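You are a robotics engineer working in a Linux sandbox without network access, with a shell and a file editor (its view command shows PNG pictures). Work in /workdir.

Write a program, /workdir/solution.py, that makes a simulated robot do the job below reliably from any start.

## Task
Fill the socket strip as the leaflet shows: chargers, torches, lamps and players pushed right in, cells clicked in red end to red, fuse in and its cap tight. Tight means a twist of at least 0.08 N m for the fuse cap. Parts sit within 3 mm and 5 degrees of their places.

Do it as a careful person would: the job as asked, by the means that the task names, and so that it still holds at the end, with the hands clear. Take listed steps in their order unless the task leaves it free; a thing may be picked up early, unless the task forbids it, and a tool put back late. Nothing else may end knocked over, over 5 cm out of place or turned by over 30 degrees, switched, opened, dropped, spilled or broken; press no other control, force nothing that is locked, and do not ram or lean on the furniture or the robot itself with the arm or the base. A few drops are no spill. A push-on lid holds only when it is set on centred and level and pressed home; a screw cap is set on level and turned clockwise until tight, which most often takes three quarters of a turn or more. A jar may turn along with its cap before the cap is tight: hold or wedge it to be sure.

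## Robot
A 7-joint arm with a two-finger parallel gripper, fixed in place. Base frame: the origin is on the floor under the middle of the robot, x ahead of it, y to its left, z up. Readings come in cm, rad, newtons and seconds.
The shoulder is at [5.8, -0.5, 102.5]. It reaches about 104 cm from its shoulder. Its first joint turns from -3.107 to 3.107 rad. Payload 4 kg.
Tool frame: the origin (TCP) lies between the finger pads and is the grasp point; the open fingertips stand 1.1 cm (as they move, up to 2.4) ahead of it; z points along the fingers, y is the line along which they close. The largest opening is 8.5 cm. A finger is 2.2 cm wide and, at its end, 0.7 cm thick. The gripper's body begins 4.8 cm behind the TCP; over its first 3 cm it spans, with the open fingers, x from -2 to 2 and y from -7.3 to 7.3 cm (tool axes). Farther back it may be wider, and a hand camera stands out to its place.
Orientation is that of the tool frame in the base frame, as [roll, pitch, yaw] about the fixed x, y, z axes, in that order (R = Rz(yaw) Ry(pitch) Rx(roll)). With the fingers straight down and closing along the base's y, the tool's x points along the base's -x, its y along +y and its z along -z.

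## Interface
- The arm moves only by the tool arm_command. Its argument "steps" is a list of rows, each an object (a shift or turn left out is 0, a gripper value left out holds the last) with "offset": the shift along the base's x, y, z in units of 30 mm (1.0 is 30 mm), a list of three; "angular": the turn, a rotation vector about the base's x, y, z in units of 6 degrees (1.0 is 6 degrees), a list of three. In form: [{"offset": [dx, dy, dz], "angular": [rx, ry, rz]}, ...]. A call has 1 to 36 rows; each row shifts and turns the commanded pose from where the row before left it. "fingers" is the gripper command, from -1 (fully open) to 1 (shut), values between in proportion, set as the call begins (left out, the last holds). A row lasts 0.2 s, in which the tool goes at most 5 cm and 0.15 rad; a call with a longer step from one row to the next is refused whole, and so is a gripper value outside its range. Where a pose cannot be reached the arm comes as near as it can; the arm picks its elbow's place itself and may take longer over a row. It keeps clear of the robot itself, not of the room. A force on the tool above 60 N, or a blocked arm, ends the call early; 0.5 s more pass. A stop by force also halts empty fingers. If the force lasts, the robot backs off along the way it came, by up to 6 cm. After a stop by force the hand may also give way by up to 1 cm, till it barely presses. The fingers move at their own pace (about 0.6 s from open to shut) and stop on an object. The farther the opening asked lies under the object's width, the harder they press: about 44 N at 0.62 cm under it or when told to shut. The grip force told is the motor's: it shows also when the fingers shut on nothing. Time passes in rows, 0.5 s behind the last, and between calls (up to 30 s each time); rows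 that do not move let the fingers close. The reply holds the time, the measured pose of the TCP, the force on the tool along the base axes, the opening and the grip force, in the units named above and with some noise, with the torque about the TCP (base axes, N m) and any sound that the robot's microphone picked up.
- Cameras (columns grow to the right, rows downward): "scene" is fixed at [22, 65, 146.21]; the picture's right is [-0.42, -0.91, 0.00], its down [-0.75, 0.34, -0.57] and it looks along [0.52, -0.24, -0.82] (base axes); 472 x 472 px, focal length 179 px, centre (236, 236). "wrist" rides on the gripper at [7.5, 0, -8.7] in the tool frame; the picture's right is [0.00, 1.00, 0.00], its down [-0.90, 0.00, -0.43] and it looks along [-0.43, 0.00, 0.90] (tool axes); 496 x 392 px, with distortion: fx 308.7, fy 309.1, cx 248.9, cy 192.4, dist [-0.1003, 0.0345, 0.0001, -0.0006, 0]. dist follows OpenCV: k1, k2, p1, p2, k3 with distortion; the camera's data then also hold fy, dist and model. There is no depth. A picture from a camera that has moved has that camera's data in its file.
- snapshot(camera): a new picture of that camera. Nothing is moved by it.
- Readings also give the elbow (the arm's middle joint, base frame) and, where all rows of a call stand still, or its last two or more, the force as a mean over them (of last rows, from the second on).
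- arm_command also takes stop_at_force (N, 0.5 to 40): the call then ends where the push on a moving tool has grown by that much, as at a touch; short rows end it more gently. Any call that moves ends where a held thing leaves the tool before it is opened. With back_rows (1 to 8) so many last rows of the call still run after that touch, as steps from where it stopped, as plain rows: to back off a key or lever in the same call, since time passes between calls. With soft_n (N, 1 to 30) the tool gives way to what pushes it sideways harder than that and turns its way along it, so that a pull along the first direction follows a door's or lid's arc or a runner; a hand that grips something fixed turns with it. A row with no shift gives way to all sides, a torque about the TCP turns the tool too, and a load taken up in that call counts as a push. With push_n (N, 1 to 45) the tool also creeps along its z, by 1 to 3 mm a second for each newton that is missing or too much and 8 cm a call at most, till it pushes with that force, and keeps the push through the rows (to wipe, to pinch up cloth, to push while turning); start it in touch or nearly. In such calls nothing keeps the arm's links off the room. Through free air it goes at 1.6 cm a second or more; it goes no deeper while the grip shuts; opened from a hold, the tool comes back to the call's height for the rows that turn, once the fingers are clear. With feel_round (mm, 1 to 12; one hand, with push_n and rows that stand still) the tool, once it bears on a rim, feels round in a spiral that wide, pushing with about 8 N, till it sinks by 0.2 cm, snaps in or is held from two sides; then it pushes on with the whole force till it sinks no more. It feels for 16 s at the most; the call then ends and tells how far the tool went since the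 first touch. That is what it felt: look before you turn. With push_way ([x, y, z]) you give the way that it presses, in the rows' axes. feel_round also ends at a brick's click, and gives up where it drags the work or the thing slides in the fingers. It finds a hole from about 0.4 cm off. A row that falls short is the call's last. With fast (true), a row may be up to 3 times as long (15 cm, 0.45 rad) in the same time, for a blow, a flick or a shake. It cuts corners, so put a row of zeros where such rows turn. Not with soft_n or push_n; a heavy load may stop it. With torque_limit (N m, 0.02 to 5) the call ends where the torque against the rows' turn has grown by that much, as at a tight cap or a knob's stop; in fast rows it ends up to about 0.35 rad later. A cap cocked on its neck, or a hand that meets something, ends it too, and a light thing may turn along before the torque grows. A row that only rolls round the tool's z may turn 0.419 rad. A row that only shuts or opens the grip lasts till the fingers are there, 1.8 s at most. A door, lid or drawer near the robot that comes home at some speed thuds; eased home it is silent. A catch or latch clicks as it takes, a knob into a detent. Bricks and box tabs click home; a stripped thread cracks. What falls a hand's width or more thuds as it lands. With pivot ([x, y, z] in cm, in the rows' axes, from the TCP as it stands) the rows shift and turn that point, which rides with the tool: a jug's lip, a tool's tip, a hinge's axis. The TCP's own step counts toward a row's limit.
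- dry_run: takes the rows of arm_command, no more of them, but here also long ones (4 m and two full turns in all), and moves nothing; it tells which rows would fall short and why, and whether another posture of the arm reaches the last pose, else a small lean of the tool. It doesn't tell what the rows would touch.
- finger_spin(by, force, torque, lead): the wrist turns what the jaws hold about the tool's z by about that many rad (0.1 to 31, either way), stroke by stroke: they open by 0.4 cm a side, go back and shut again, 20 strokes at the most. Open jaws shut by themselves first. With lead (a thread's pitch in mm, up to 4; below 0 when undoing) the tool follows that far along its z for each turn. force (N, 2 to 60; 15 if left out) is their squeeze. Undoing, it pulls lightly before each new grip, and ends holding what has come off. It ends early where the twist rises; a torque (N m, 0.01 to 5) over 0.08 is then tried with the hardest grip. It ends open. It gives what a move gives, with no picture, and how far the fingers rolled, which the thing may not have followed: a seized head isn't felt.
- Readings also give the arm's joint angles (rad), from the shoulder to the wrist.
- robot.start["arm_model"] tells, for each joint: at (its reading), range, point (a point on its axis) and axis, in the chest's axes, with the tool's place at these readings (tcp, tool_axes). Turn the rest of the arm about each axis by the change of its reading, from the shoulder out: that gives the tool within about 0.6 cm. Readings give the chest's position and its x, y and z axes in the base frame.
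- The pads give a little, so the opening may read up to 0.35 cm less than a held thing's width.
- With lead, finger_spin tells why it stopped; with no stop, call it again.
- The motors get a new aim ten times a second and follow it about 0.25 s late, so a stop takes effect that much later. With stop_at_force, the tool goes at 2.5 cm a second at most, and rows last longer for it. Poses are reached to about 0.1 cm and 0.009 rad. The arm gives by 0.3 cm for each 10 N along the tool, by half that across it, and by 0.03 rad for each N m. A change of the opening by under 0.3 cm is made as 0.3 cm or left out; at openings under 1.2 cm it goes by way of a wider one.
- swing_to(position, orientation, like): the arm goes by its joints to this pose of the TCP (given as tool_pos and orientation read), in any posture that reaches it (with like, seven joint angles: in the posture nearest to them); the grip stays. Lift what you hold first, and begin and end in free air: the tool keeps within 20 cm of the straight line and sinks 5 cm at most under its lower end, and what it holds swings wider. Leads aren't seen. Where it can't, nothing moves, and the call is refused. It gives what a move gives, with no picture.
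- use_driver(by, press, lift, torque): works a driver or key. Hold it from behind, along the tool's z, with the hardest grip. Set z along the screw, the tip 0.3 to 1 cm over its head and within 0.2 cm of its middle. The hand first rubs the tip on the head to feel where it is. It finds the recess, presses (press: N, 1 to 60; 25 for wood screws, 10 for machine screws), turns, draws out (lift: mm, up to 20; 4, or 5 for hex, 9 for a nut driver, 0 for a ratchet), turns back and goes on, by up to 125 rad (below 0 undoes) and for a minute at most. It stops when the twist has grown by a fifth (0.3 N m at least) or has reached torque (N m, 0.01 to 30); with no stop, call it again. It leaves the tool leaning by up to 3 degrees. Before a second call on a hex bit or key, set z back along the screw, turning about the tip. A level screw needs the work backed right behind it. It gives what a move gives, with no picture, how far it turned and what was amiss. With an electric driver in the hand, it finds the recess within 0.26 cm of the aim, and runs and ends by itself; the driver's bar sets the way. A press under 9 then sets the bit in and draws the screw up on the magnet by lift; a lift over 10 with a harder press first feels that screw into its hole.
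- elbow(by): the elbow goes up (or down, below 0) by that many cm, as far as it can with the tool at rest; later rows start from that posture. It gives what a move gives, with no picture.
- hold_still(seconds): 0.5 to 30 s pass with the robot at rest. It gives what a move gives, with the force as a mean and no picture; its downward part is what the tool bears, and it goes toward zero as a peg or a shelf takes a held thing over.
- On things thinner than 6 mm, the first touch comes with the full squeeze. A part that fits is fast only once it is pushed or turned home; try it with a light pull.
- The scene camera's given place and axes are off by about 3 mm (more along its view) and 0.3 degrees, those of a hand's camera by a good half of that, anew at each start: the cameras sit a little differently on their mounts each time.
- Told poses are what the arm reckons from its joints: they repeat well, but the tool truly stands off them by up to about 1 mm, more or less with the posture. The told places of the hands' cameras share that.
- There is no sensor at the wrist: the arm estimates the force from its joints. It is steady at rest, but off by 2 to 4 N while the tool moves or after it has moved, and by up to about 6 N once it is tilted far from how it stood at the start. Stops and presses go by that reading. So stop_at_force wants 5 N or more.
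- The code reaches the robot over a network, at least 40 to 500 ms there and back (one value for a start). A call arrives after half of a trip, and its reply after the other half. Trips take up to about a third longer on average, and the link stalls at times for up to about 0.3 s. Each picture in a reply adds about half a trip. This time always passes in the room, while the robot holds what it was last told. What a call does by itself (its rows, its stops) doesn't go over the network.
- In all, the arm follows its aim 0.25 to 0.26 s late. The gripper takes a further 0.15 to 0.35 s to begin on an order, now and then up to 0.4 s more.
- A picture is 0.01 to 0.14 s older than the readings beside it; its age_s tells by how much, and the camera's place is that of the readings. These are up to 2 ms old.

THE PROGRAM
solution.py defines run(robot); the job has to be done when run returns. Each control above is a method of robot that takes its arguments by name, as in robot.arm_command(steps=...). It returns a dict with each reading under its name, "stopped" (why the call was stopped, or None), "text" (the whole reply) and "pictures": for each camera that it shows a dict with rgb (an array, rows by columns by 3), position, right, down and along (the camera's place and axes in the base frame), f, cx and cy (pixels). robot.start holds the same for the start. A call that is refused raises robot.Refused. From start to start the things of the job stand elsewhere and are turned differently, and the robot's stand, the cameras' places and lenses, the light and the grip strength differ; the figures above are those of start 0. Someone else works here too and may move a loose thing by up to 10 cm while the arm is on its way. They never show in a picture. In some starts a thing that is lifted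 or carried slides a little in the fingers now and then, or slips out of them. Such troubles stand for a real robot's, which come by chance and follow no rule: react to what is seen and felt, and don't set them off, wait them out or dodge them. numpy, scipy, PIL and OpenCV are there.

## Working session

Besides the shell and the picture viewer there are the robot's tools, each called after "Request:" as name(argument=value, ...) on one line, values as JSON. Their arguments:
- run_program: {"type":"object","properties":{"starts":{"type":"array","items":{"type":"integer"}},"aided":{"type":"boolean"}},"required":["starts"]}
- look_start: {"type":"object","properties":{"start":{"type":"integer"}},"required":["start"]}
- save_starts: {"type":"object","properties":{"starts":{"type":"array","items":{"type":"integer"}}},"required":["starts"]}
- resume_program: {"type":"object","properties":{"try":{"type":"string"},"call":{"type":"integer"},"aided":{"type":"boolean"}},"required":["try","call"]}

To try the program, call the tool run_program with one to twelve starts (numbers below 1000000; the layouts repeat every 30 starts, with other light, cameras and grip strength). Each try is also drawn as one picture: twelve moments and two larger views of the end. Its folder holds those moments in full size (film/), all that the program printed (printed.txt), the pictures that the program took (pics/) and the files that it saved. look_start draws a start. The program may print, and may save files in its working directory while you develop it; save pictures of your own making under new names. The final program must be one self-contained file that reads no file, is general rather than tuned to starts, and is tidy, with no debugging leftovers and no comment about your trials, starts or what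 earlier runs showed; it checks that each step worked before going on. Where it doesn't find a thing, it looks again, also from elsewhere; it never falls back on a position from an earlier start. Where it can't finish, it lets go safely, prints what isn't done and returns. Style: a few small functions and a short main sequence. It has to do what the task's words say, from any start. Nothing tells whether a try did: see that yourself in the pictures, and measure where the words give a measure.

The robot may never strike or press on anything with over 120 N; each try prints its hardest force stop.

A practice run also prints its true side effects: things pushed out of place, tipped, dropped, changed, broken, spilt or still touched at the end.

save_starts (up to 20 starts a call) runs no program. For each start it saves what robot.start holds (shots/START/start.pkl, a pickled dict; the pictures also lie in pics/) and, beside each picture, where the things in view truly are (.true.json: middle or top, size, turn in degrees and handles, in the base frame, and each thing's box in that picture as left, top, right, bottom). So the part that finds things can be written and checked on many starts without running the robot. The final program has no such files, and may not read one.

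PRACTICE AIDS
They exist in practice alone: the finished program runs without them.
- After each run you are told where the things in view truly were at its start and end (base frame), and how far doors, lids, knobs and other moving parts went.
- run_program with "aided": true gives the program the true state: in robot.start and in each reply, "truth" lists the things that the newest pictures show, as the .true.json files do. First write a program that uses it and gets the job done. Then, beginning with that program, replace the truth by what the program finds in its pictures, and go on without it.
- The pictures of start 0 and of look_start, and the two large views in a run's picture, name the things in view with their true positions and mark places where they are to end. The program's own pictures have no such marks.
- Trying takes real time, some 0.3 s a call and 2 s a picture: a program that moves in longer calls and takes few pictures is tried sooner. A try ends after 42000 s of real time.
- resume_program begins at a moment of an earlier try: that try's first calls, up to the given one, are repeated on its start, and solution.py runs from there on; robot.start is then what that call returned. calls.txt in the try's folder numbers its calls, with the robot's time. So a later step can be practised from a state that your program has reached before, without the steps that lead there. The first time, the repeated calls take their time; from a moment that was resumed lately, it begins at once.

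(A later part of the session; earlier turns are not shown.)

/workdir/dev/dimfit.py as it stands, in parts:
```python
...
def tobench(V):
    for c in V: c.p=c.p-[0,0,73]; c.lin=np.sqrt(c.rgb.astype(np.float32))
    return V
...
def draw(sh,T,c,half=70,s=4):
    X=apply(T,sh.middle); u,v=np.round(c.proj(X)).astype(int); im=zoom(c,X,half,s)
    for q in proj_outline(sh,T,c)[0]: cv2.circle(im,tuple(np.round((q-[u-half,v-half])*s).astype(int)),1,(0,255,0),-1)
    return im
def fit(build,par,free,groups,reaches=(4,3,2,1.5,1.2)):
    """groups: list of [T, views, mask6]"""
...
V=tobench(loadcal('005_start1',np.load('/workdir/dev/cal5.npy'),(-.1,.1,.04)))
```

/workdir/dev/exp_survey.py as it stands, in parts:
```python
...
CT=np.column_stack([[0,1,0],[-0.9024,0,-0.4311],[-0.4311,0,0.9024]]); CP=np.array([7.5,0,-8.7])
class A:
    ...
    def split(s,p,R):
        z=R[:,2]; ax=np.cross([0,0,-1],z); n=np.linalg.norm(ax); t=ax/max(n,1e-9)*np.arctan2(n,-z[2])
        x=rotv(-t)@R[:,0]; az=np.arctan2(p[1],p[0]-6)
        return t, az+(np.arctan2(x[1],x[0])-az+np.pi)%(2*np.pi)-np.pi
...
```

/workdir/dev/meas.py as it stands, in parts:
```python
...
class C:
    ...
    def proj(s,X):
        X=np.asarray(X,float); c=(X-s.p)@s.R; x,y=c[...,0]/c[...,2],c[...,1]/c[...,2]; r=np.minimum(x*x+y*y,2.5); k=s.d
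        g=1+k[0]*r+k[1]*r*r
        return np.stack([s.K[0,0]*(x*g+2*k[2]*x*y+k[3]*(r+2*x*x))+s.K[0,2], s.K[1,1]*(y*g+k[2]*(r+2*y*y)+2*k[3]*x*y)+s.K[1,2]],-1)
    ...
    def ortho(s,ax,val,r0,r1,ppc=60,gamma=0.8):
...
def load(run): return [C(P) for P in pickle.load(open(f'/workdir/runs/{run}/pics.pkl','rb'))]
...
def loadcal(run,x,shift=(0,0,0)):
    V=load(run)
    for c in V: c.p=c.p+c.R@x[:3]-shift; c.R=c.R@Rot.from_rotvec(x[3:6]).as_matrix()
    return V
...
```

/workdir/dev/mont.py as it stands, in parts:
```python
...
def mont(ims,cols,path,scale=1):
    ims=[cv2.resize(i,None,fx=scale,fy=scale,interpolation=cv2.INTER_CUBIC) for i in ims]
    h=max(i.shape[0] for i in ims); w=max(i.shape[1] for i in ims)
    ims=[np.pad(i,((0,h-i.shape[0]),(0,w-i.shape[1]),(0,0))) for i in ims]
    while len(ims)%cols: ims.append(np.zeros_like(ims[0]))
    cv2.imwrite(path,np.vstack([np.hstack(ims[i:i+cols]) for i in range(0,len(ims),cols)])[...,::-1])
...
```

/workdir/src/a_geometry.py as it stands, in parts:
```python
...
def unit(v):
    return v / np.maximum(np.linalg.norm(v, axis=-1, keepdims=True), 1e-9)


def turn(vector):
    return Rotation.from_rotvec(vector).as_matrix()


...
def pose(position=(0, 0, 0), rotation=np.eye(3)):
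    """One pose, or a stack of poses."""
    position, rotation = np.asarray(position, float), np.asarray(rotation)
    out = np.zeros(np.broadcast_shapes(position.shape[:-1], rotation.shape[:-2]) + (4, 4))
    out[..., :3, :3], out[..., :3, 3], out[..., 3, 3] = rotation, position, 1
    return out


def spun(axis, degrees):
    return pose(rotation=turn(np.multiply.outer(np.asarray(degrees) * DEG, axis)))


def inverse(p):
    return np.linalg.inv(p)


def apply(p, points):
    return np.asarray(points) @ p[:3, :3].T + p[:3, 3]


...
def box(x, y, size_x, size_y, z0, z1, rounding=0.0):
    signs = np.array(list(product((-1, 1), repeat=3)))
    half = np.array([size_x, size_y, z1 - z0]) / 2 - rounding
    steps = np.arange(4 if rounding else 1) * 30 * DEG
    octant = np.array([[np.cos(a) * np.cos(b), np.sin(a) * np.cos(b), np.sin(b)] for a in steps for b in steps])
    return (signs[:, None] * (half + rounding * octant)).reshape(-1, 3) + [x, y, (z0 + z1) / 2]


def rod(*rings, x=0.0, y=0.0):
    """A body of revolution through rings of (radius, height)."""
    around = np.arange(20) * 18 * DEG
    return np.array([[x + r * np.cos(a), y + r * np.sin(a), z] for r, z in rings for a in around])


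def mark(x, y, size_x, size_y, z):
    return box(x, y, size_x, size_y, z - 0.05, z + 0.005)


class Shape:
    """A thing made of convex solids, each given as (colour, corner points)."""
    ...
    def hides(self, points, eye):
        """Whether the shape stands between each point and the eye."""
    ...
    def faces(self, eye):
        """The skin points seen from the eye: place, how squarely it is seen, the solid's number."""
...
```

View /workdir/pics/a.png

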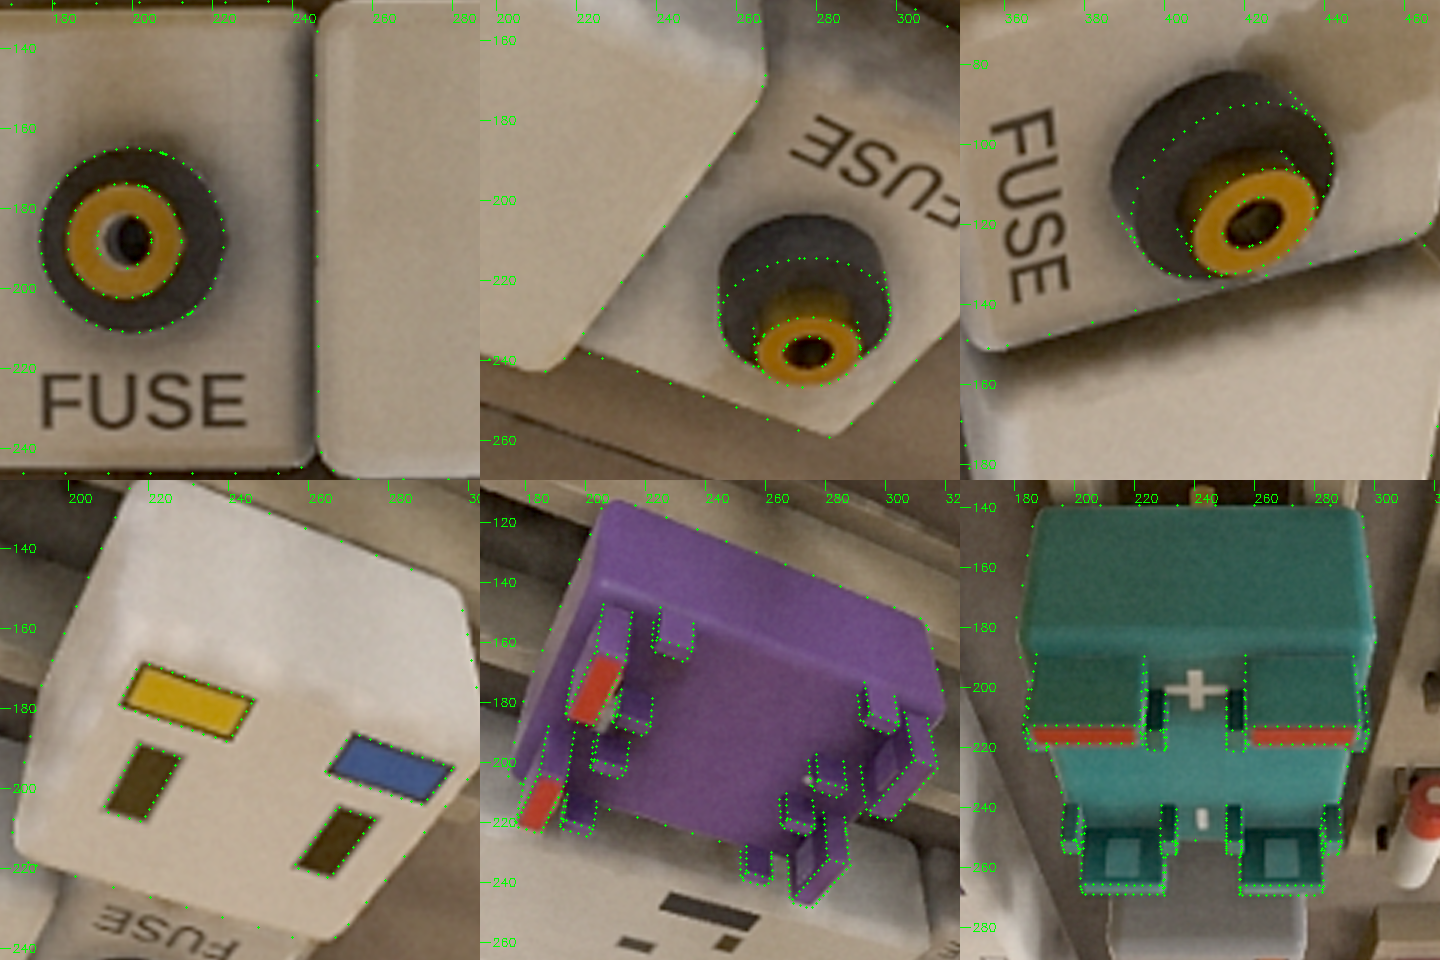

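```bash
cd /workdir
cd dev; cat > fit2.py <<'E'
from dimfit import *
ims=[]
def player(sx,sy,h,r,sw,sh,sz,wr,wz):
    s=[('pink',box(0,0,sx,sy,0,h,r)),('black',box(0,0,sx+.02,sw,sz-sh/2,sz+sh/2))]
    s+=[('grey',apply(pose([0,0,wz])@spun(Y,90),rod((wr,-sx/2-.01),(wr,sx/2+.01))))]
    return Shape(*s)
p=dict(sx=1.2,sy=2.5,h=5.3,r=.3,sw=1.7,sh=1.7,sz=3.7,wr=.65,wz=1.5)
G=[[pose([-3.6,-8.5,1.9]),[V[i] for i in (10,17,18,19,0)],[1,1,0,0,0,1]],[pose([-8.6,-8.5,1.9]),[V[i] for i in (8,9,10,11,17,19)],[1,1,0,0,0,1]]]
sh,p=fit(player,p,list(p),G); ims+=[draw(sh,G[0][0],V[18],60,3),draw(sh,G[1][0],V[19],60,3)]
def lamp(sx,sy,h,r,tx,ty,th,tr):
    return Shape(('green',box(0,0,sx,sy,0,h,r)),('white',box(0,0,tx,ty,h-.1,th,tr)))
p=dict(sx=1.2,sy=2.0,h=3.0,r=.2,tx=1.0,ty=1.8,th=6.9,tr=.4)
G=[[pose([-28.6,-8.5,1.9]),[V[i] for i in (12,15,16)],[1,1,0,0,0,1]],[pose([-18.6,-8.5,1.9]),[V[i] for i in (8,12,13,15,16,17)],[1,1,0,0,0,1]]]
sh,p=fit(lamp,p,list(p),G); ims+=[draw(sh,G[0][0],V[16],60,3),draw(sh,G[1][0],V[17],60,3)]
def torch(sx,sy,h,r,r0,r1,z1,r2,top,lr):
    return Shape(('red',box(0,0,sx,sy,0,h,r)),('red',rod((r0,h-.05),(r1,z1),(r2,top))),('steel',rod((lr,top-.05),(lr,top+.005))))
p=dict(sx=1.2,sy=1.9,h=4.2,r=.25,r0=.7,r1=1.0,z1=5.0,r2=1.05,top=5.7,lr=.88)
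G=[[pose([-13.6,-8.5,1.9]),[V[i] for i in (8,9,10,11,14,17,19)],[1,1,0,0,0,1]]]
sh,p=fit(torch,p,list(p),G); ims+=[draw(sh,G[0][0],V[11],60,3),draw(sh,G[0][0],V[17],60,3)]
def cell(r,a,b,c):
    return Shape(('white',apply(spun(Y,90),rod((r,a),(r,b)))),('red',apply(spun(Y,90),rod((r,b),(r,c)))))
p=dict(r=.71,a=-2.5,b=1.15,c=2.4)
G=[[pose([x,y,1.9])@spun(Z,w),[V[i] for i in (20,21,22,25)],[1,1,1,0,0,1]] for x,y,w in ((9.35,-6.25,0),(9.35,-10.8,180),(17.85,-6.4,180),(17.85,-10.6,0))]
sh,p=fit(cell,p,list(p),G); ims+=[draw(sh,G[0][0],V[21],60,3)]
def fuse(cr,cz,r,z1,z2,tz,u0,u1,w):
    return Shape(('wood',rod((cr,tz),(cr,cz))),('brown',rod((r,cz-.1),(r,z1))),('steel',rod((r,z1),(r,z2))),('wood',box((u0+u1)/2,0,u1-u0,w,0,tz)))
p=dict(cr=.85,cz=1.6,r=.315,z1=2.8,z2=3.3,tz=.8,u0=-18.6,u1=5.6,w=8)
G=[[pose([24.35,-8.5,0]),[V[i] for i in (0,20,21,22,24,25)],[1,1,0,0,0,0]]]
sh,p=fit(fuse,p,list(p),G,(8,6,4,3,2,1.5));  ims+=[draw(sh,G[0][0],V[20],120,1)];sh.middle=np.array([0,0,2]); ims+=[draw(sh,G[0][0],V[22],60,3)]
def rails(u0,u1,y,t,h,b0,b1,bw,bz):
    return Shape(*[('wood',box((u0+u1)/2,s*y,u1-u0,t,bz,h)) for s in (-1,1)],('wood',box((b0+b1)/2,0,b1-b0,bw,0,bz)))
p=dict(u0=-25.5,u1=25.5,y=2.0,t=.7,h=3,b0=-25.5,b1=25.5,bw=6,bz=.4)
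G=[[pose(),[V[i] for i in (3,8,9,10,12,13,14,15,16,20,22,25)],[0,0,0,0,0,0]]]
sh,p=fit(rails,p,list(p),G,(8,6,4,3,2,1.5)); sh.middle=np.array([-24,0,2]); ims+=[draw(sh,G[0][0],V[14],60,3)]; sh.middle=np.array([24,0,2]); ims+=[draw(sh,G[0][0],V[25],90,2)]
def rack(u0,u1,w,h,su,sw,sl):
    return Shape(('wood',box((u0+u1)/2,0,u1-u0,w,0,h)),('hole',mark(su,0,sw,sl,h)))
p=dict(u0=-31.1,u1=-1.1,w=4,h=1.9,su=-23.6,sw=.55,sl=1.3)
G=[[pose([0,-8.5,0]),[V[i] for i in (8,10,12,13,14,15,16,17,18,19)],[0,1,0,0,0,0]]]
sh,p=fit(rack,p,list(p),G,(8,6,4,3,2,1.5)); sh.middle=np.array([-26,0,2]); ims+=[draw(sh,G[0][0],V[14],90,2)]
mont(ims,4,'../pics/a.png')
E
time python3 fit2.py
```

```text
player n 1547 med 0.32 {'sx': 1.228, 'sy': 2.534, 'h': 5.336, 'r': 0.39, 'sw': 1.595, 'sh': 1.83, 'sz': 3.783, 'wr': 0.705, 'wz': 1.391}
    [-3.63 -8.49  1.9 ] [ 0.   0.  -0.1]
    [-8.61 -8.51  1.9 ] [0.  0.  0.2]
lamp n 1133 med 0.38 {'sx': 1.115, 'sy': 1.793, 'h': 3.187, 'r': -0.001, 'tx': 0.967, 'ty': 1.817, 'th': 6.891, 'tr': 0.369}
    [-28.61  -8.5    1.9 ] [0.  0.  0.5]
    [-18.63  -8.51   1.9 ] [0.  0.  0.4]
torch n 1185 med 0.33 {'sx': 0.877, 'sy': 1.322, 'h': 4.161, 'r': -0.143, 'r0': 0.715, 'r1': 1.033, 'z1': 4.853, 'r2': 1.053, 'top': 5.687, 'lr': 0.879}
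    [-13.61  -8.51   1.9 ] [0.  0.  0.4]
cell n 2008 med 0.3 {'r': 0.723, 'a': -2.376, 'b': 1.217, 'c': 2.466}
    [ 9.33 -6.22  1.85] [0.  0.  0.1]
    [  9.51 -10.77   1.87] [  -0.    -0.  -179.5]
    [17.97 -6.37  1.88] [  -0.    -0.  -179.9]
    [ 17.79 -10.6    1.87] [0.  0.  0.2]
fuse n 880 med 0.29 {'cr': 0.906, 'cz': 1.67, 'r': 0.296, 'z1': 2.841, 'z2': 3.322, 'tz': 0.741, 'u0': -18.922, 'u1': 5.702, 'w': 7.985}
    [24.36 -8.5   0.  ] [0. 0. 0.]
rails n 1782 med 0.51 {'u0': -25.41, 'u1': 25.917, 'y': 2.055, 't': 0.81, 'h': 3.124, 'b0': -25.81, 'b1': 25.587, 'bw': 6.014, 'bz': 0.479}
    [0. 0. 0.] [0. 0. 0.]
rack n 1164 med 0.26 {'u0': -31.113, 'u1': -0.76, 'w': 4.034, 'h': 1.578, 'su': -23.611, 'sw': 0.507, 'sl': 1.288}
    [ 0.   -8.51  0.  ] [0. 0. 0.]
real	0m4.863s
user	0m5.638s
sys	0m0.100s
```

View /workdir/pics/a.png

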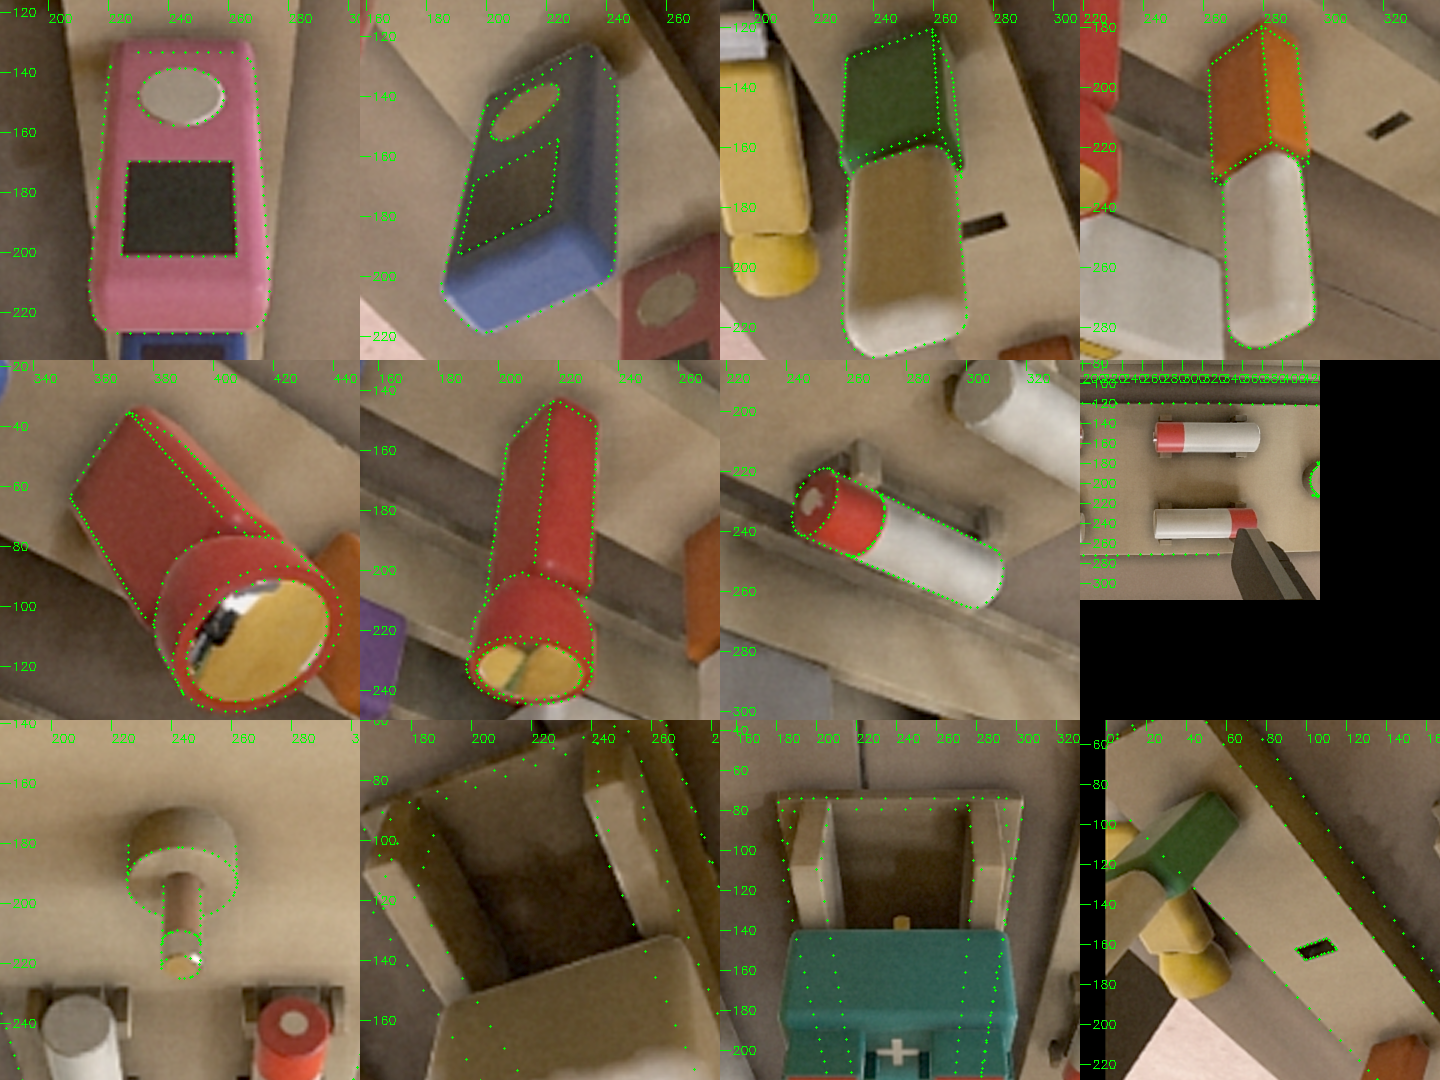

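```bash
cd /workdir
cd dev; cat > fit3.py <<'E'
from dimfit import *
ims=[]
def torch(sx,sy,h,z0,pl,pw):
    return Shape(('red',box(0,0,sx,sy,z0,h,.2)),('red',rod((.72,4.15),(1.03,4.85),(1.05,5.7))),('steel',rod((.88,5.65),(.88,5.705))),('steel',box(0,0,.45,pw,pl,z0)))
p=dict(sx=1.2,sy=1.8,h=4.2,z0=0,pl=-1.2,pw=1.2)
V4=tobench(loadcal('004_start1',np.load('cal5.npy'),(-.1,.1,.04))) if 0 else []
V7=tobench(loadcal('007_start1',np.load('cal5.npy'),(-.1,.1,.04)))
T=pose([-27,-12.6,.83])@spun(Z,162)@spun(Y,-85)@pose([0,0,-2.25])
G=[[pose([-13.6,-8.5,1.9]),[V[i] for i in (8,9,10,11,14,17,19)],[1,1,0,0,0,1]],[T,[V[15],V[16],V[17],V7[1],V7[2],V7[8],V7[9]],[1]*6]]
sh,p=fit(torch,p,list(p),G); ims+=[draw(sh,G[1][0],V7[8],60,3),draw(sh,G[1][0],V[16],60,3)]
def cap(r,r2,h,z1,r0):
    return Shape(('black',rod((r0,0),(r,z1),(r2,h))))
p=dict(r0=1.33,r=1.33,r2=1.2,h=2.2,z1=1.8)
G=[[pose([43.1,-13.1,0]),[V[23],V[24]],[1,1,0,0,0,0]],[pose([34.7,-13.6,0]),[V7[4],V7[10],V7[11]],[1,1,0,0,0,0]]]
sh,p=fit(cap,p,list(p),G,(8,6,4,3,2,1.5)); ims+=[draw(sh,G[0][0],V[23],45,4)]
def rails(u0,u1,y,t,h,bw,bz):
    return Shape(*[('wood',box((u0+u1)/2,s*y,u1-u0,t,bz,h)) for s in (-1,1)],('wood',box((u0+u1)/2,0,u1-u0,bw,0,bz)))
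p=dict(u0=-25.5,u1=25.5,y=2.0,t=.6,h=3,bw=6,bz=.5)
G=[[pose(),[V[i] for i in (12,13,14,15,16,22,25)],[0,0,0,0,0,0]]]
sh,p=fit(rails,p,list(p),G,(4,3,2,1.5)); sh.middle=np.array([-24,0,2]); ims+=[draw(sh,G[0][0],V[13],60,3)]
# fingers
P6=pickle.load(open('../runs/006_start1/pics.pkl','rb')); cal=np.load('cal5.npy'); CT=np.column_stack([[0,1,0],[-0.9024,0,-0.4311],[-0.4311,0,0.9024]])
for k in (0,2,4,6):
    c=C(P6[k]); c.R=CT@turn(cal[3:]); c.p=np.array([7.5,0,-8.7])+CT@cal[:3]; c.lin=np.sqrt(c.rgb.astype(np.float32)); c.nomask=1; w=P6[k]['width']
    def pads(t,th,h): return Shape(*[('black',box(0,s*(h+th/2),2.2,th,t-3.75,t)) for s in (-1,1)])
    t=-3.2+np.sqrt(32.5-(w/2-.52)**2); G=[[pose(),[c],[0,1,0,0,0,0]]]; print(w,t)
    sh,p=fit(pads,dict(t=t,th=.7,h=w/2),['t','th','h'],G); 
    if k in (0,4): sh.middle=np.array([0,w/2+1.5,-1]); ims+=[draw(sh,G[0][0],c,90,2)]
ims+=[V7[2].ortho(2,0,(-52,-22),(-19,11),12),V[2].ortho(2,0,(-52,-22),(-5,25),12)]
mont(ims,4,'../pics/a.png')
E
time python3 fit3.py
```

```text
torch n 2286 med 0.3 {'sx': 1.041, 'sy': 2.01, 'h': 4.254, 'z0': -0.293, 'pl': -1.094, 'pw': 1.269}
    [-13.61  -8.51   1.9 ] [ 0.  0. -1.]
    [-29.07 -11.95   0.57] [112.  -20.7 123.9]
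cap n 318 med 0.31 {'r0': 1.326, 'r': 1.291, 'r2': 1.112, 'h': 2.136, 'z1': 1.886}
    [ 43.17 -13.11   0.  ] [0. 0. 0.]
    [ 34.79 -13.67   0.  ] [0. 0. 0.]
rails n 1203 med 0.45 {'u0': -25.419, 'u1': 25.531, 'y': 1.994, 't': 0.668, 'h': 2.955, 'bw': 6.006, 'bz': 0.466}
    [0. 0. 0.] [0. 0. 0.]
8.53 1.098252551909904
pads n 202 med 0.21 {'t': 1.111, 'th': 0.652, 'h': 4.247}
    [0.   0.04 0.  ] [0. 0. 0.]
5.12 2.1233823834100063
pads n 218 med 0.2 {'t': 2.081, 'th': 0.66, 'h': 2.55}
    [0.   0.04 0.  ] [0. 0. 0.]
2.11 2.475718016251336
pads n 213 med 0.19 {'t': 2.401, 'th': 0.658, 'h': 1.06}
    [0.   0.04 0.  ] [0. 0. 0.]
0.64 2.497367813297646
pads n 211 med 0.24 {'t': 2.507, 'th': 0.66, 'h': 0.328}
    [0.   0.04 0.  ] [0. 0. 0.]
real	0m2.403s
user	0m3.557s
sys	0m0.170s
```

View /workdir/pics/a.png

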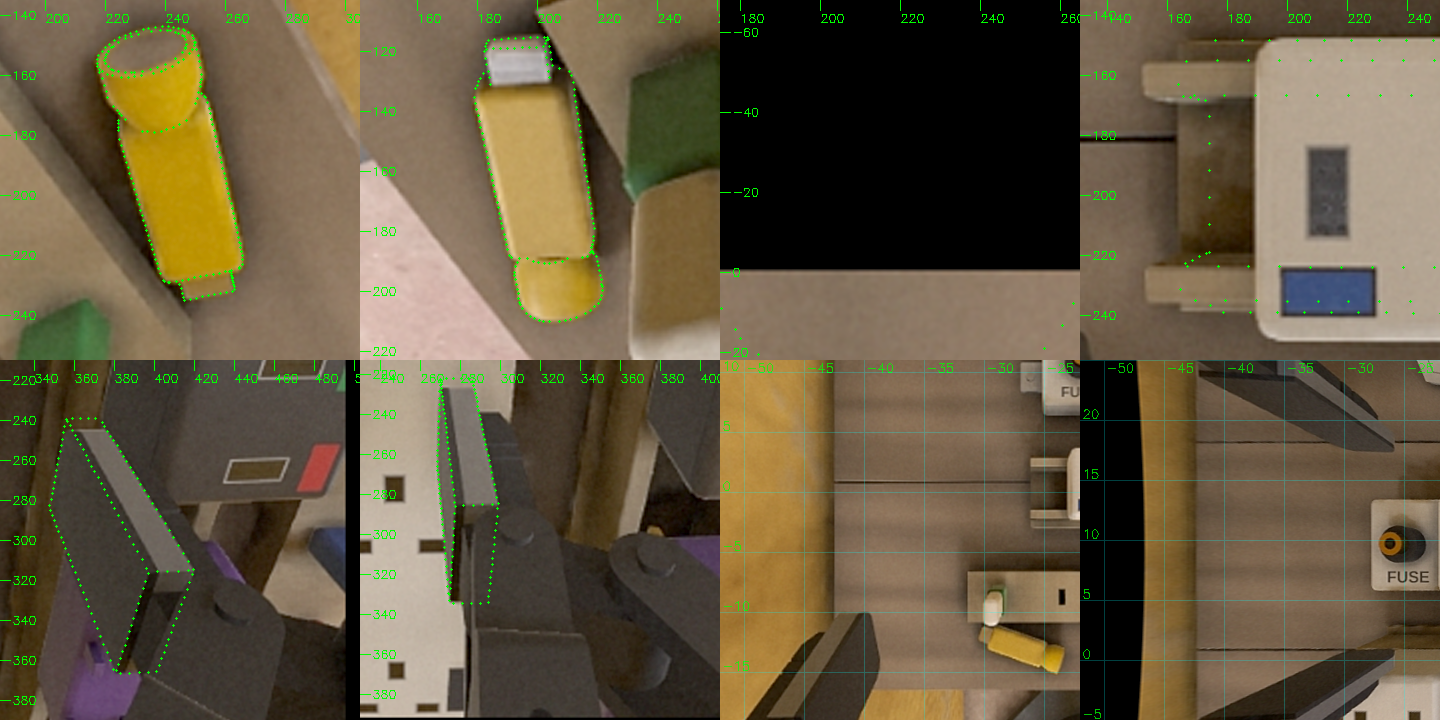

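```bash
cd /workdir
cat > src/b_things.py <<'E'

# ---------------------------------------------------------------- the things of the job
# Bench frame: x along the strip from its fuse end, y away from the robot, z up from the table top.

STRIP_Y, STRIP_TOP = 9.5, 4.0
SOCKET_X = -13.43 + 8.2 * np.arange(5)
HOLDER_X, NECK_TOP = -22.33, 4.57
RAIL_TOP, TRAY_TOP, RACK_TOP, SHELF_Y = 3.0, 0.75, 1.6, -8.5
SLOT_X = -28.61 + 5.0 * np.arange(6)
CUP_X = 24.36
TABLE_FRONT, WALL_X = -16.5, -43.0
CHARGER_TOP, BAY_FLOOR, PLUG = 3.6, 2.75, 1.2
CHARGER_ORDER = ("black", "teal", "white", "purple", "grey")
PORTS = {"black": ("red", "green"), "white": ("blue", "yellow"), "grey": ("pink", "orange")}
PORT_X, BAY_Y = (-1.4, 1.4), (-1.5, 1.5)
PINS = ((1.18, 0.0, 0.8, 0.4, 2.3), (-1.04, 1.11, 0.4, 0.64, 1.8), (-1.04, -1.11, 0.4, 0.64, 1.8))


def pins():
    return [("brass", box(x, y, sx, sy, -length, 0)) for x, y, sx, sy, length in PINS]


def usb_charger(colour):
    marks = [("hole", mark(x, 0, 0.56, 1.35, CHARGER_TOP)) for x in PORT_X]
    marks += [(c, mark(x, -1.56, 1.42, 0.74, CHARGER_TOP)) for x, c in zip(PORT_X, PORTS[colour])]
    return Shape((colour, box(0, 0, 5.2, 4.8, 0, CHARGER_TOP, 0.4)), *marks, *pins())


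def cell_charger(colour):
    solids = [(colour, box(0, 0, 6.8, 5.2, 0, BAY_FLOOR, 0.25)), ("steel", mark(2.0, 0, 1.05, 0.22, BAY_FLOOR)),
              ("steel", mark(-2.0, 0, 0.85, 0.22, BAY_FLOOR))]
    for y in BAY_Y:
        solids += [(colour, box(x, y, 0.49, 1.55, BAY_FLOOR - 0.2, 3.98)) for x in (-2.81, 2.81)]
        solids += [(colour, box(x, y + side, 0.6, 0.28, BAY_FLOOR - 0.2, 3.53)) for x in (-1.9, 1.9) for side in (-0.9, 0.9)]
        solids += [("red", mark(2.81, y, 0.5, 1.56, 4.0))]
    return Shape(*solids, *pins())


def gadget(*solids):
    return Shape(*solids, ("steel", box(0, 0, 0.45, 1.2, -PLUG, 0)))


def torch(colour):
    return gadget((colour, box(0, 0, 1.15, 2.0, 0, 4.25, 0.2)), (colour, rod((0.72, 4.2), (1.03, 4.85), (1.05, 5.7))),
                  ("steel", rod((0.88, 5.65), (0.88, 5.705))))


def lamp(colour):
    return gadget((colour, box(0, 0, 1.2, 2.0, 0, 3.2, 0.2)), ("white", box(0, 0, 1.0, 1.8, 2.8, 6.9, 0.37)))


def player(colour):
    wheel = apply(pose([0, 0, 1.39]) @ spun(Y, 90), rod((0.7, -0.615), (0.7, 0.615)))
    return gadget((colour, box(0, 0, 1.2, 2.5, 0, 5.3, 0.35)), ("hole", box(0, 0, 1.22, 1.6, 2.87, 4.7)), ("steel", wheel))


def strip():
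    solids = [("white", box(1.96, STRIP_Y, 43.78, 6.4, -0.5, STRIP_TOP, 0.5)),
              ("white", box(-22.5, STRIP_Y, 5.15, 6.4, -0.5, 3.1, 0.5))]
    for colour, rings in (("black", ((1.2, 3.1), (1.2, 3.95))), ("brass", ((0.72, 3.9), (0.72, NECK_TOP))),
                          ("hole", ((0.345, 4.5), (0.345, NECK_TOP + 0.005)))):
        solids.append((colour, rod(*rings, x=HOLDER_X, y=STRIP_Y)))
    for x0, colour in zip(SOCKET_X, CHARGER_ORDER):
        solids += [("hole", mark(x0 + x, STRIP_Y + y, sx + 0.11, sy + 0.11, STRIP_TOP)) for x, y, sx, sy, _ in PINS]
        solids.append((colour, mark(x0, STRIP_Y - 2.25, 2.55, 0.83, STRIP_TOP)))
    return Shape(*solids)


def stands():
    solids = [box(0, 0, 52, 6, 0, 0.5), box(0, 2, 52, 0.66, 0.5, RAIL_TOP), box(0, -2, 52, 0.66, 0.5, RAIL_TOP),
              box(-15.95, SHELF_Y, 30.3, 4, 0, RACK_TOP), box(17.75, SHELF_Y, 24.6, 8, 0, TRAY_TOP),
              rod((0.9, TRAY_TOP), (0.9, 1.67), x=CUP_X, y=SHELF_Y)]
    solids += [box(x + end, SHELF_Y + y + side, 0.6, 0.4, TRAY_TOP, 1.6)
               for x, y, end, side in product((9.4, 17.85), (-2.2, 2.2), (-1.85, 1.85), (-0.85, 0.85))]
    return Shape(*[("wood", points) for points in solids])


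STRIP, STANDS = strip(), stands()
FUSE = Shape(("brown", rod((0.3, 0.5), (0.3, 2.0))), ("steel", rod((0.31, 0), (0.31, 0.5))),
             ("steel", rod((0.31, 2.0), (0.31, 2.5))))
CAP = Shape(("black", rod((1.32, 0), (1.3, 1.9), (1.12, 2.17))), ("hole", rod((0.8, -0.005), (0.8, 0.05))))
CELL = Shape(("white", rod((0.72, -2.42), (0.72, 1.2))), ("red", rod((0.72, 1.2), (0.72, 2.44))))
SHAPES = {"black": usb_charger("black"), "white": usb_charger("white"), "grey": usb_charger("grey"),
          "teal": cell_charger("teal"), "purple": cell_charger("purple"), "red": torch("red"), "yellow": torch("yellow"),
          "green": lamp("green"), "orange": lamp("orange"), "blue": player("blue"), "pink": player("pink")}


def finger_reach(width):
    """How far the fingertips stand ahead of the TCP."""
    return np.sqrt(32.5 - (width / 2 - 0.52) ** 2) - 3.25


@lru_cache(maxsize=None)
def fingers(width):
    tip, inner, solids = finger_reach(width), width / 2, []
    for side in (-1, 1):
        def link(half, *outline):
            return "black", np.array([[x, side * y, z] for x in (-half, half) for y, z in outline])
        solids += [link(1.1, (inner, tip), (inner + 0.68, tip), (inner, tip - 3.8), (inner + 0.68, tip - 3.8)),
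                   link(0.8, (inner + 0.6, tip - 0.7), (inner + 1.1, tip - 1.0), (inner + 1.5, tip - 3.8), (inner + 0.6, tip - 3.8)),
                   link(1.95, (inner + 0.2, tip - 4.2), (inner + 1.3, tip - 3.9), (inner + 3.1, tip - 5.4),
                        (max(inner + 3.1, 6.4), -7.5), (6.0, -9.5), (0.5, -9.5))]
    return Shape(*solids)


WRIST = Shape(("black", rod((3.8, -6.3), (3.9, -14.0))), ("white", rod((4.7, -14.0), (4.9, -36.0))),
              ("black", box(6.0, 0, 8.0, 3.8, -12.5, -7.6)), ("white", box(4.2, 0, 8.4, 9.4, -20.5, -13.5)))

E
cd dev; cat > col0.py <<'E'
from dimfit import *
exec(open('../src/b_things.py').read())
# exposure check and hand model overlay
for s in range(10):
    Vs=tobench(load(f'007_start{s}')); out=[]
    for c in Vs[:8]:
        P=np.array([[u+4,11.3,4] for u in SOCKET_X[:4]]); uv=c.proj(P).round().astype(int); ok=(uv[:,0]>5)&(uv[:,0]<490)&(uv[:,1]>5)&(uv[:,1]<240)
        if ok.any(): out.append(np.median(c.rgb[uv[ok,1],uv[ok,0]],0).astype(int).tolist())
    print(s,out, 'mean',[int(c.rgb.mean()) for c in Vs[:8]])
ims=[]
for s in (2,3,6,9,5,0):
    d=pickle.load(open(f'../shots/{s}/start.pkl','rb')); c=C(dict(pic=d['pictures']['scene'],B=np.eye(3),o=np.zeros(3))); T=pose(d['tool_pos'],Rotation.from_euler('xyz',d['orientation']).as_matrix())
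    sh=Shape(*WRIST.solids,*fingers(8.5).solids); sh.middle=np.array([0,0,-10]); c.nomask=1; h=int(20*c.K[0,0]/np.linalg.norm(c.p-apply(T,sh.middle))*.9)
    ims.append(cv2.resize(draw(sh,T,c,h,3),(400,400),interpolation=cv2.INTER_AREA))
mont(ims[:4],4,'../pics/a.png')
E
python3 col0.py
```

```text
0 [[169, 155, 133], [158, 144, 125], [158, 145, 125], [174, 158, 138], [175, 161, 141], [169, 153, 129], [174, 158, 137], [162, 147, 123]] mean [80, 71, 73, 81, 81, 79, 82, 73]
1 [[171, 155, 135], [181, 163, 142], [192, 174, 154], [188, 170, 149], [181, 162, 143], [178, 160, 141], [159, 145, 129], [175, 156, 136]] mean [80, 79, 83, 90, 86, 90, 65, 85]
2 [[158, 146, 131], [162, 149, 133], [166, 155, 138], [167, 154, 137], [163, 152, 135], [162, 150, 133], [170, 159, 143], [150, 137, 119]] mean [74, 71, 73, 81, 78, 74, 72, 69]
3 [[187, 171, 150], [194, 174, 156], [186, 167, 149], [192, 175, 156], [181, 166, 148], [180, 164, 144], [175, 158, 142], [193, 172, 150]] mean [87, 83, 81, 92, 87, 82, 70, 89]
4 [[191, 175, 153], [194, 178, 155], [198, 181, 159], [202, 185, 162], [200, 182, 159], [187, 171, 148], [207, 188, 166], [185, 169, 146]] mean [87, 83, 86, 96, 96, 92, 93, 88]
5 [[163, 152, 138], [193, 178, 163], [192, 178, 163], [176, 163, 149], [160, 151, 138], [160, 148, 135], [186, 173, 158], [177, 163, 147]] mean [76, 82, 77, 92, 85, 87, 76, 93]
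6 [[183, 162, 146], [183, 163, 146], [190, 169, 154], [189, 168, 151], [195, 174, 158], [185, 164, 144], [176, 158, 143], [181, 159, 139]] mean [84, 79, 82, 85, 87, 79, 69, 80]
7 [[177, 169, 157], [172, 164, 154], [171, 163, 152], [177, 168, 158], [170, 164, 155], [158, 151, 141], [167, 160, 150], [165, 157, 144]] mean [85, 78, 78, 88, 85, 86, 77, 87]
8 [[181, 165, 139], [199, 180, 150], [185, 167, 140], [185, 168, 140], [205, 188, 158], [215, 196, 165], [185, 168, 141], [205, 186, 154]] mean [84, 89, 84, 87, 97, 99, 78, 93]
9 [[193, 168, 145], [192, 168, 145], [197, 173, 147], [189, 165, 142], [192, 170, 148], [183, 160, 136], [182, 159, 136], [173, 148, 126]] mean [91, 87, 92, 89, 91, 82, 74, 75]
```

View /workdir/pics/a.png

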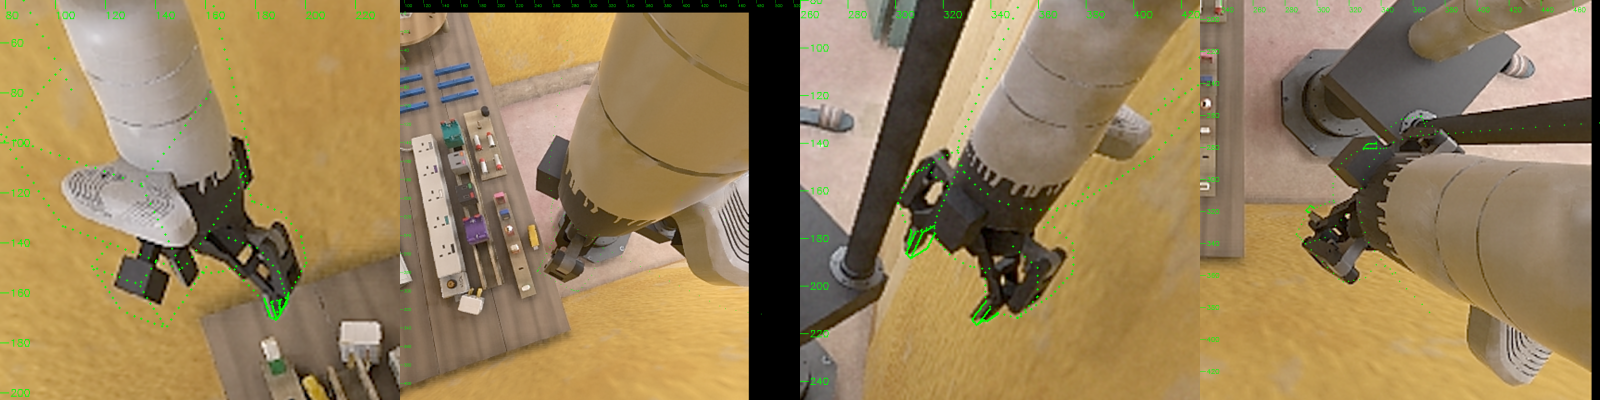

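```bash
cd /workdir
python3 - <<'E'
s=open('src/b_things.py').read()
s=s.replace('''("black", box(6.0, 0, 8.0, 3.8, -12.5, -7.6)), ("white", box(4.2, 0, 8.4, 9.4, -20.5, -13.5)))''','''("black", box(1.9, 0, 15.8, 3.8, -13.5, -7.6)), ("white", box(4.2, 0, 8.4, 9.4, -19.0, -13.5)))''')
open('src/b_things.py','w').write(s)
E
cd dev; cat > col1.py <<'E'
# gather colours by class from run 007 (rough per-start calibration from socket holes)
from dimfit import *
import copy,json
exec(open('../src/b_things.py').read())
def calib(Vs):
    holes=np.array([[u+x,9.5+y,4] for u in SOCKET_X for x,y,*_ in PINS]); obs=[]
    for i,c in enumerate(Vs[:8]):
        g=cv2.cvtColor(c.rgb,cv2.COLOR_RGB2GRAY); m=(g<0.55*cv2.medianBlur(g,31)).astype(np.uint8); n,l,st,ce=cv2.connectedComponentsWithStats(m)
        for j,h in enumerate(holes):
            uv=c.proj(h); dist=np.linalg.norm(h-c.p); ea=0.4*(308/dist)**2*abs((h-c.p)[2])/dist; d=np.linalg.norm(ce-uv,axis=1); k=d.argmin()
            if d[k]<8 and .5*ea<st[k,4]<2*ea and 12<uv[0]<484 and 12<uv[1]<380: obs.append((i,j,ce[k]))
    def cams(x):
        out=[]
        for c in Vs:
            d=copy.copy(c); G=turn([0,0,x[9]]); d.p=G@(c.p+c.R@x[:3])+x[6:9]; d.R=G@c.R@turn(x[3:6]); out.append(d)
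        return out
    def res(x):
        cs=cams(x); return np.concatenate([cs[i].proj(holes[j])-uv for i,j,uv in obs])
    r=least_squares(res,np.zeros(10),loss='soft_l1',f_scale=.5); print(len(obs),np.median(abs(r.fun)).round(2),r.x[:3].round(2),np.degrees(r.x[3:6]).round(2),r.x[6:9].round(2)); return cams(r.x)
D={}
for s in range(10):
    P=pickle.load(open(f'../runs/007_start{s}/pics.pkl','rb')); Vs=calib(tobench(load(f'007_start{s}')))
    pickle.dump([(c.p,c.R) for c in Vs],open(f'cams{s}.pkl','wb'))
    things=[(STRIP,pose()),(STANDS,pose())]; others=[]
    for t in {x['name']+str(x['centre'] if 'rech' in x['name'] else ''):x for p in P[:5] for x in p['truth']}.values():
        c=P[0]['B'].T@(np.array(t['centre'])-P[0]['o'])-[0,0,73]; yaw=t['yaw']-np.degrees(np.arctan2(P[0]['B'][1,0],P[0]['B'][0,0])); n=t['name']
        sh=CELL if 'rech' in n else CAP if 'cap' in n else FUSE if n=='fuse' else SHAPES.get(n.split()[0])
        if sh is None: continue
        if sh is CELL: things.append((sh,pose(c)@spun(Z,yaw)@spun(Y,90)))
        elif t['tilt']==0: things.append((sh,pose(c)@spun(Z,yaw)@pose(-sh.middle)))
        else: others.append(c)
    white=np.median(np.vstack([c.rgb[tuple(np.clip(c.proj(np.array([[u+4,11.3,4] for u in SOCKET_X[1:3]])).round().astype(int),0,390)[:,::-1].T)] for c in Vs[:1]+Vs[5:6]]),0)
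    rng=np.random.default_rng(s); tab=np.c_[rng.uniform(-42,36,1500),rng.uniform(-16,14,1500),np.full(1500,.01)]
    for c in Vs:
        g=cv2.GaussianBlur(c.rgb.astype(np.float32),(0,0),.7)/white; flat=cv2.morphologyEx(np.sqrt(g),cv2.MORPH_GRADIENT,np.ones((3,3))).max(2)<.12
        def add(W,cols):
            ok=((W-c.p)@c.R)[:,2]>5
            for sh2,T2 in things: ok&=~sh2.hides(apply(inverse(T2),W+.03*unit(c.p-W)),apply(inverse(T2),c.p))
            for o in others: ok&=np.linalg.norm(np.cross(unit(W-c.p),o-c.p),axis=1)>5
            uv=c.proj(W).round().astype(int); ok&=(uv[:,0]>2)&(uv[:,0]<493)&(uv[:,1]>2)&(uv[:,1]<389)&~((uv[:,1]>235)&((uv[:,0]<150)|(uv[:,0]>345)))
            for q,k in zip(uv[ok],np.array(cols)[ok]):
                if flat[q[1],q[0]]: D.setdefault(str(k),[]).append(g[q[1],q[0]])
        for sh,T in things:
            p,f,k=sh.faces(apply(inverse(T),c.p)); add(apply(T,p[f>.25]),[sh.solids[i][0] for i in k[f>.25]])
        add(tab,['table']*len(tab))
    c=Vs[2]; g=c.rgb/white; D.setdefault('wall',[]).extend(g[20:230:10,5:60:10].reshape(-1,3)); D.setdefault('floor',[]).extend((Vs[3].rgb/white)[350:385:5,230:330:10].reshape(-1,3))
pickle.dump({k:np.array(v) for k,v in D.items()},open('cols.pkl','wb'))
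im=np.zeros((len(D)*22,900,3),np.uint8)
for i,(k,v) in enumerate(D.items()):
    v=np.array(v); f=np.log(v+.04); F=np.c_[f.mean(1),f[:,0]-f[:,1],f[:,1]-f[:,2]]; print(k.ljust(7),len(v),np.percentile(F,[5,50,95],axis=0).T.round(2).tolist())
E
time python3 col1.py
```

```text
82 0.29 [ 0.02  0.26 -0.6 ] [ 0.35  0.1  -0.47] [-0.2   0.1  -0.25]
78 0.1 [ 0.19 -0.23  0.13] [0.1  0.1  0.12] [ 0.08 -0.1  -0.  ]
82 0.15 [-0.01 -0.01 -0.03] [0.1  0.04 0.01] [ 0.16  0.08 -0.1 ]
83 0.17 [ 0.08  0.07 -0.14] [-0.14 -0.21  0.06] [-0.   -0.24 -0.12]
80 0.15 [-0.08  0.12 -0.09] [-0.05  0.36  0.16] [-0.02 -0.11 -0.  ]
78 0.17 [-0.11  0.08  0.16] [ 0.01  0.14 -0.04] [ 0.   -0.   -0.02]
81 0.15 [ 0.09 -0.02 -0.18] [-0.07 -0.08 -0.08] [ 0.14 -0.26 -0.25]
82 0.12 [ 0.01  0.26 -0.12] [-0.09 -0.14  0.01] [-0.14  0.05 -0.1 ]
83 0.19 [-0.1   0.13  0.3 ] [ 0.16  0.17 -0.1 ] [0.11 0.03 0.06]
84 0.16 [ 0.25  0.04 -0.04] [ 0.02  0.21 -0.09] [-0.11  0.12 -0.02]
white   36578 [[-0.7, 0.02, 0.2], [-0.06, -0.01, 0.04], [-0.08, -0.02, 0.08]]
black   7979 [[-1.75, -1.3, -0.76], [-0.04, 0.04, 0.12], [-0.11, 0.02, 0.2]]
brass   224 [[-1.87, -1.05, -0.85], [0.13, 0.35, 0.39], [0.24, 1.2, 1.6]]
hole    3174 [[-1.83, -1.42, -0.41], [-0.09, 0.06, 0.22], [-0.19, 0.09, 0.56]]
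teal    5793 [[-1.47, -0.72, -0.53], [-0.99, -0.81, -0.29], [-0.11, -0.07, 0.24]]
purple  10518 [[-1.48, -0.79, -0.52], [0.15, 0.29, 0.4], [-0.77, -0.64, -0.13]]
grey    5903 [[-1.15, -0.37, -0.12], [-0.06, -0.03, 0.09], [-0.11, -0.06, 0.27]]
wood    34998 [[-1.87, -0.54, -0.15], [0.04, 0.09, 0.26], [0.1, 0.17, 0.74]]
brown   160 [[-1.03, -0.6, -0.35], [0.1, 0.21, 0.27], [0.16, 0.25, 0.4]]
steel   1065 [[-0.89, -0.64, -0.05], [-0.07, 0.12, 0.24], [-0.16, 0.2, 0.53]]
red     3553 [[-1.27, -0.79, -0.34], [0.4, 0.99, 1.2], [-0.1, 0.06, 0.28]]
green   1870 [[-1.36, -0.99, -0.6], [-0.83, -0.65, -0.27], [0.39, 0.54, 0.67]]
blue    1138 [[-1.27, -0.72, -0.47], [-0.46, -0.31, 0.02], [-0.76, -0.62, 0.02]]
pink    1452 [[-1.02, -0.17, -0.0], [0.26, 0.52, 0.6], [-0.37, -0.32, 0.13]]
orange  1108 [[-1.15, -0.8, -0.38], [0.47, 0.61, 0.67], [0.38, 0.74, 1.0]]
table   29231 [[-1.53, -0.66, -0.34], [0.07, 0.11, 0.17], [0.05, 0.11, 0.24]]
yellow  249 [[-0.94, -0.58, -0.44], [0.16, 0.18, 0.24], [0.67, 1.42, 1.99]]
wall    1260 [[-0.57, -0.45, -0.34], [0.19, 0.21, 0.24], [0.69, 0.74, 0.8]]
floor   700 [[-0.68, 0.11, 0.25], [-0.09, 0.07, 0.12], [-0.15, -0.07, -0.04]]
real	0m32.665s
user	1m0.135s
sys	0m1.525s
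```

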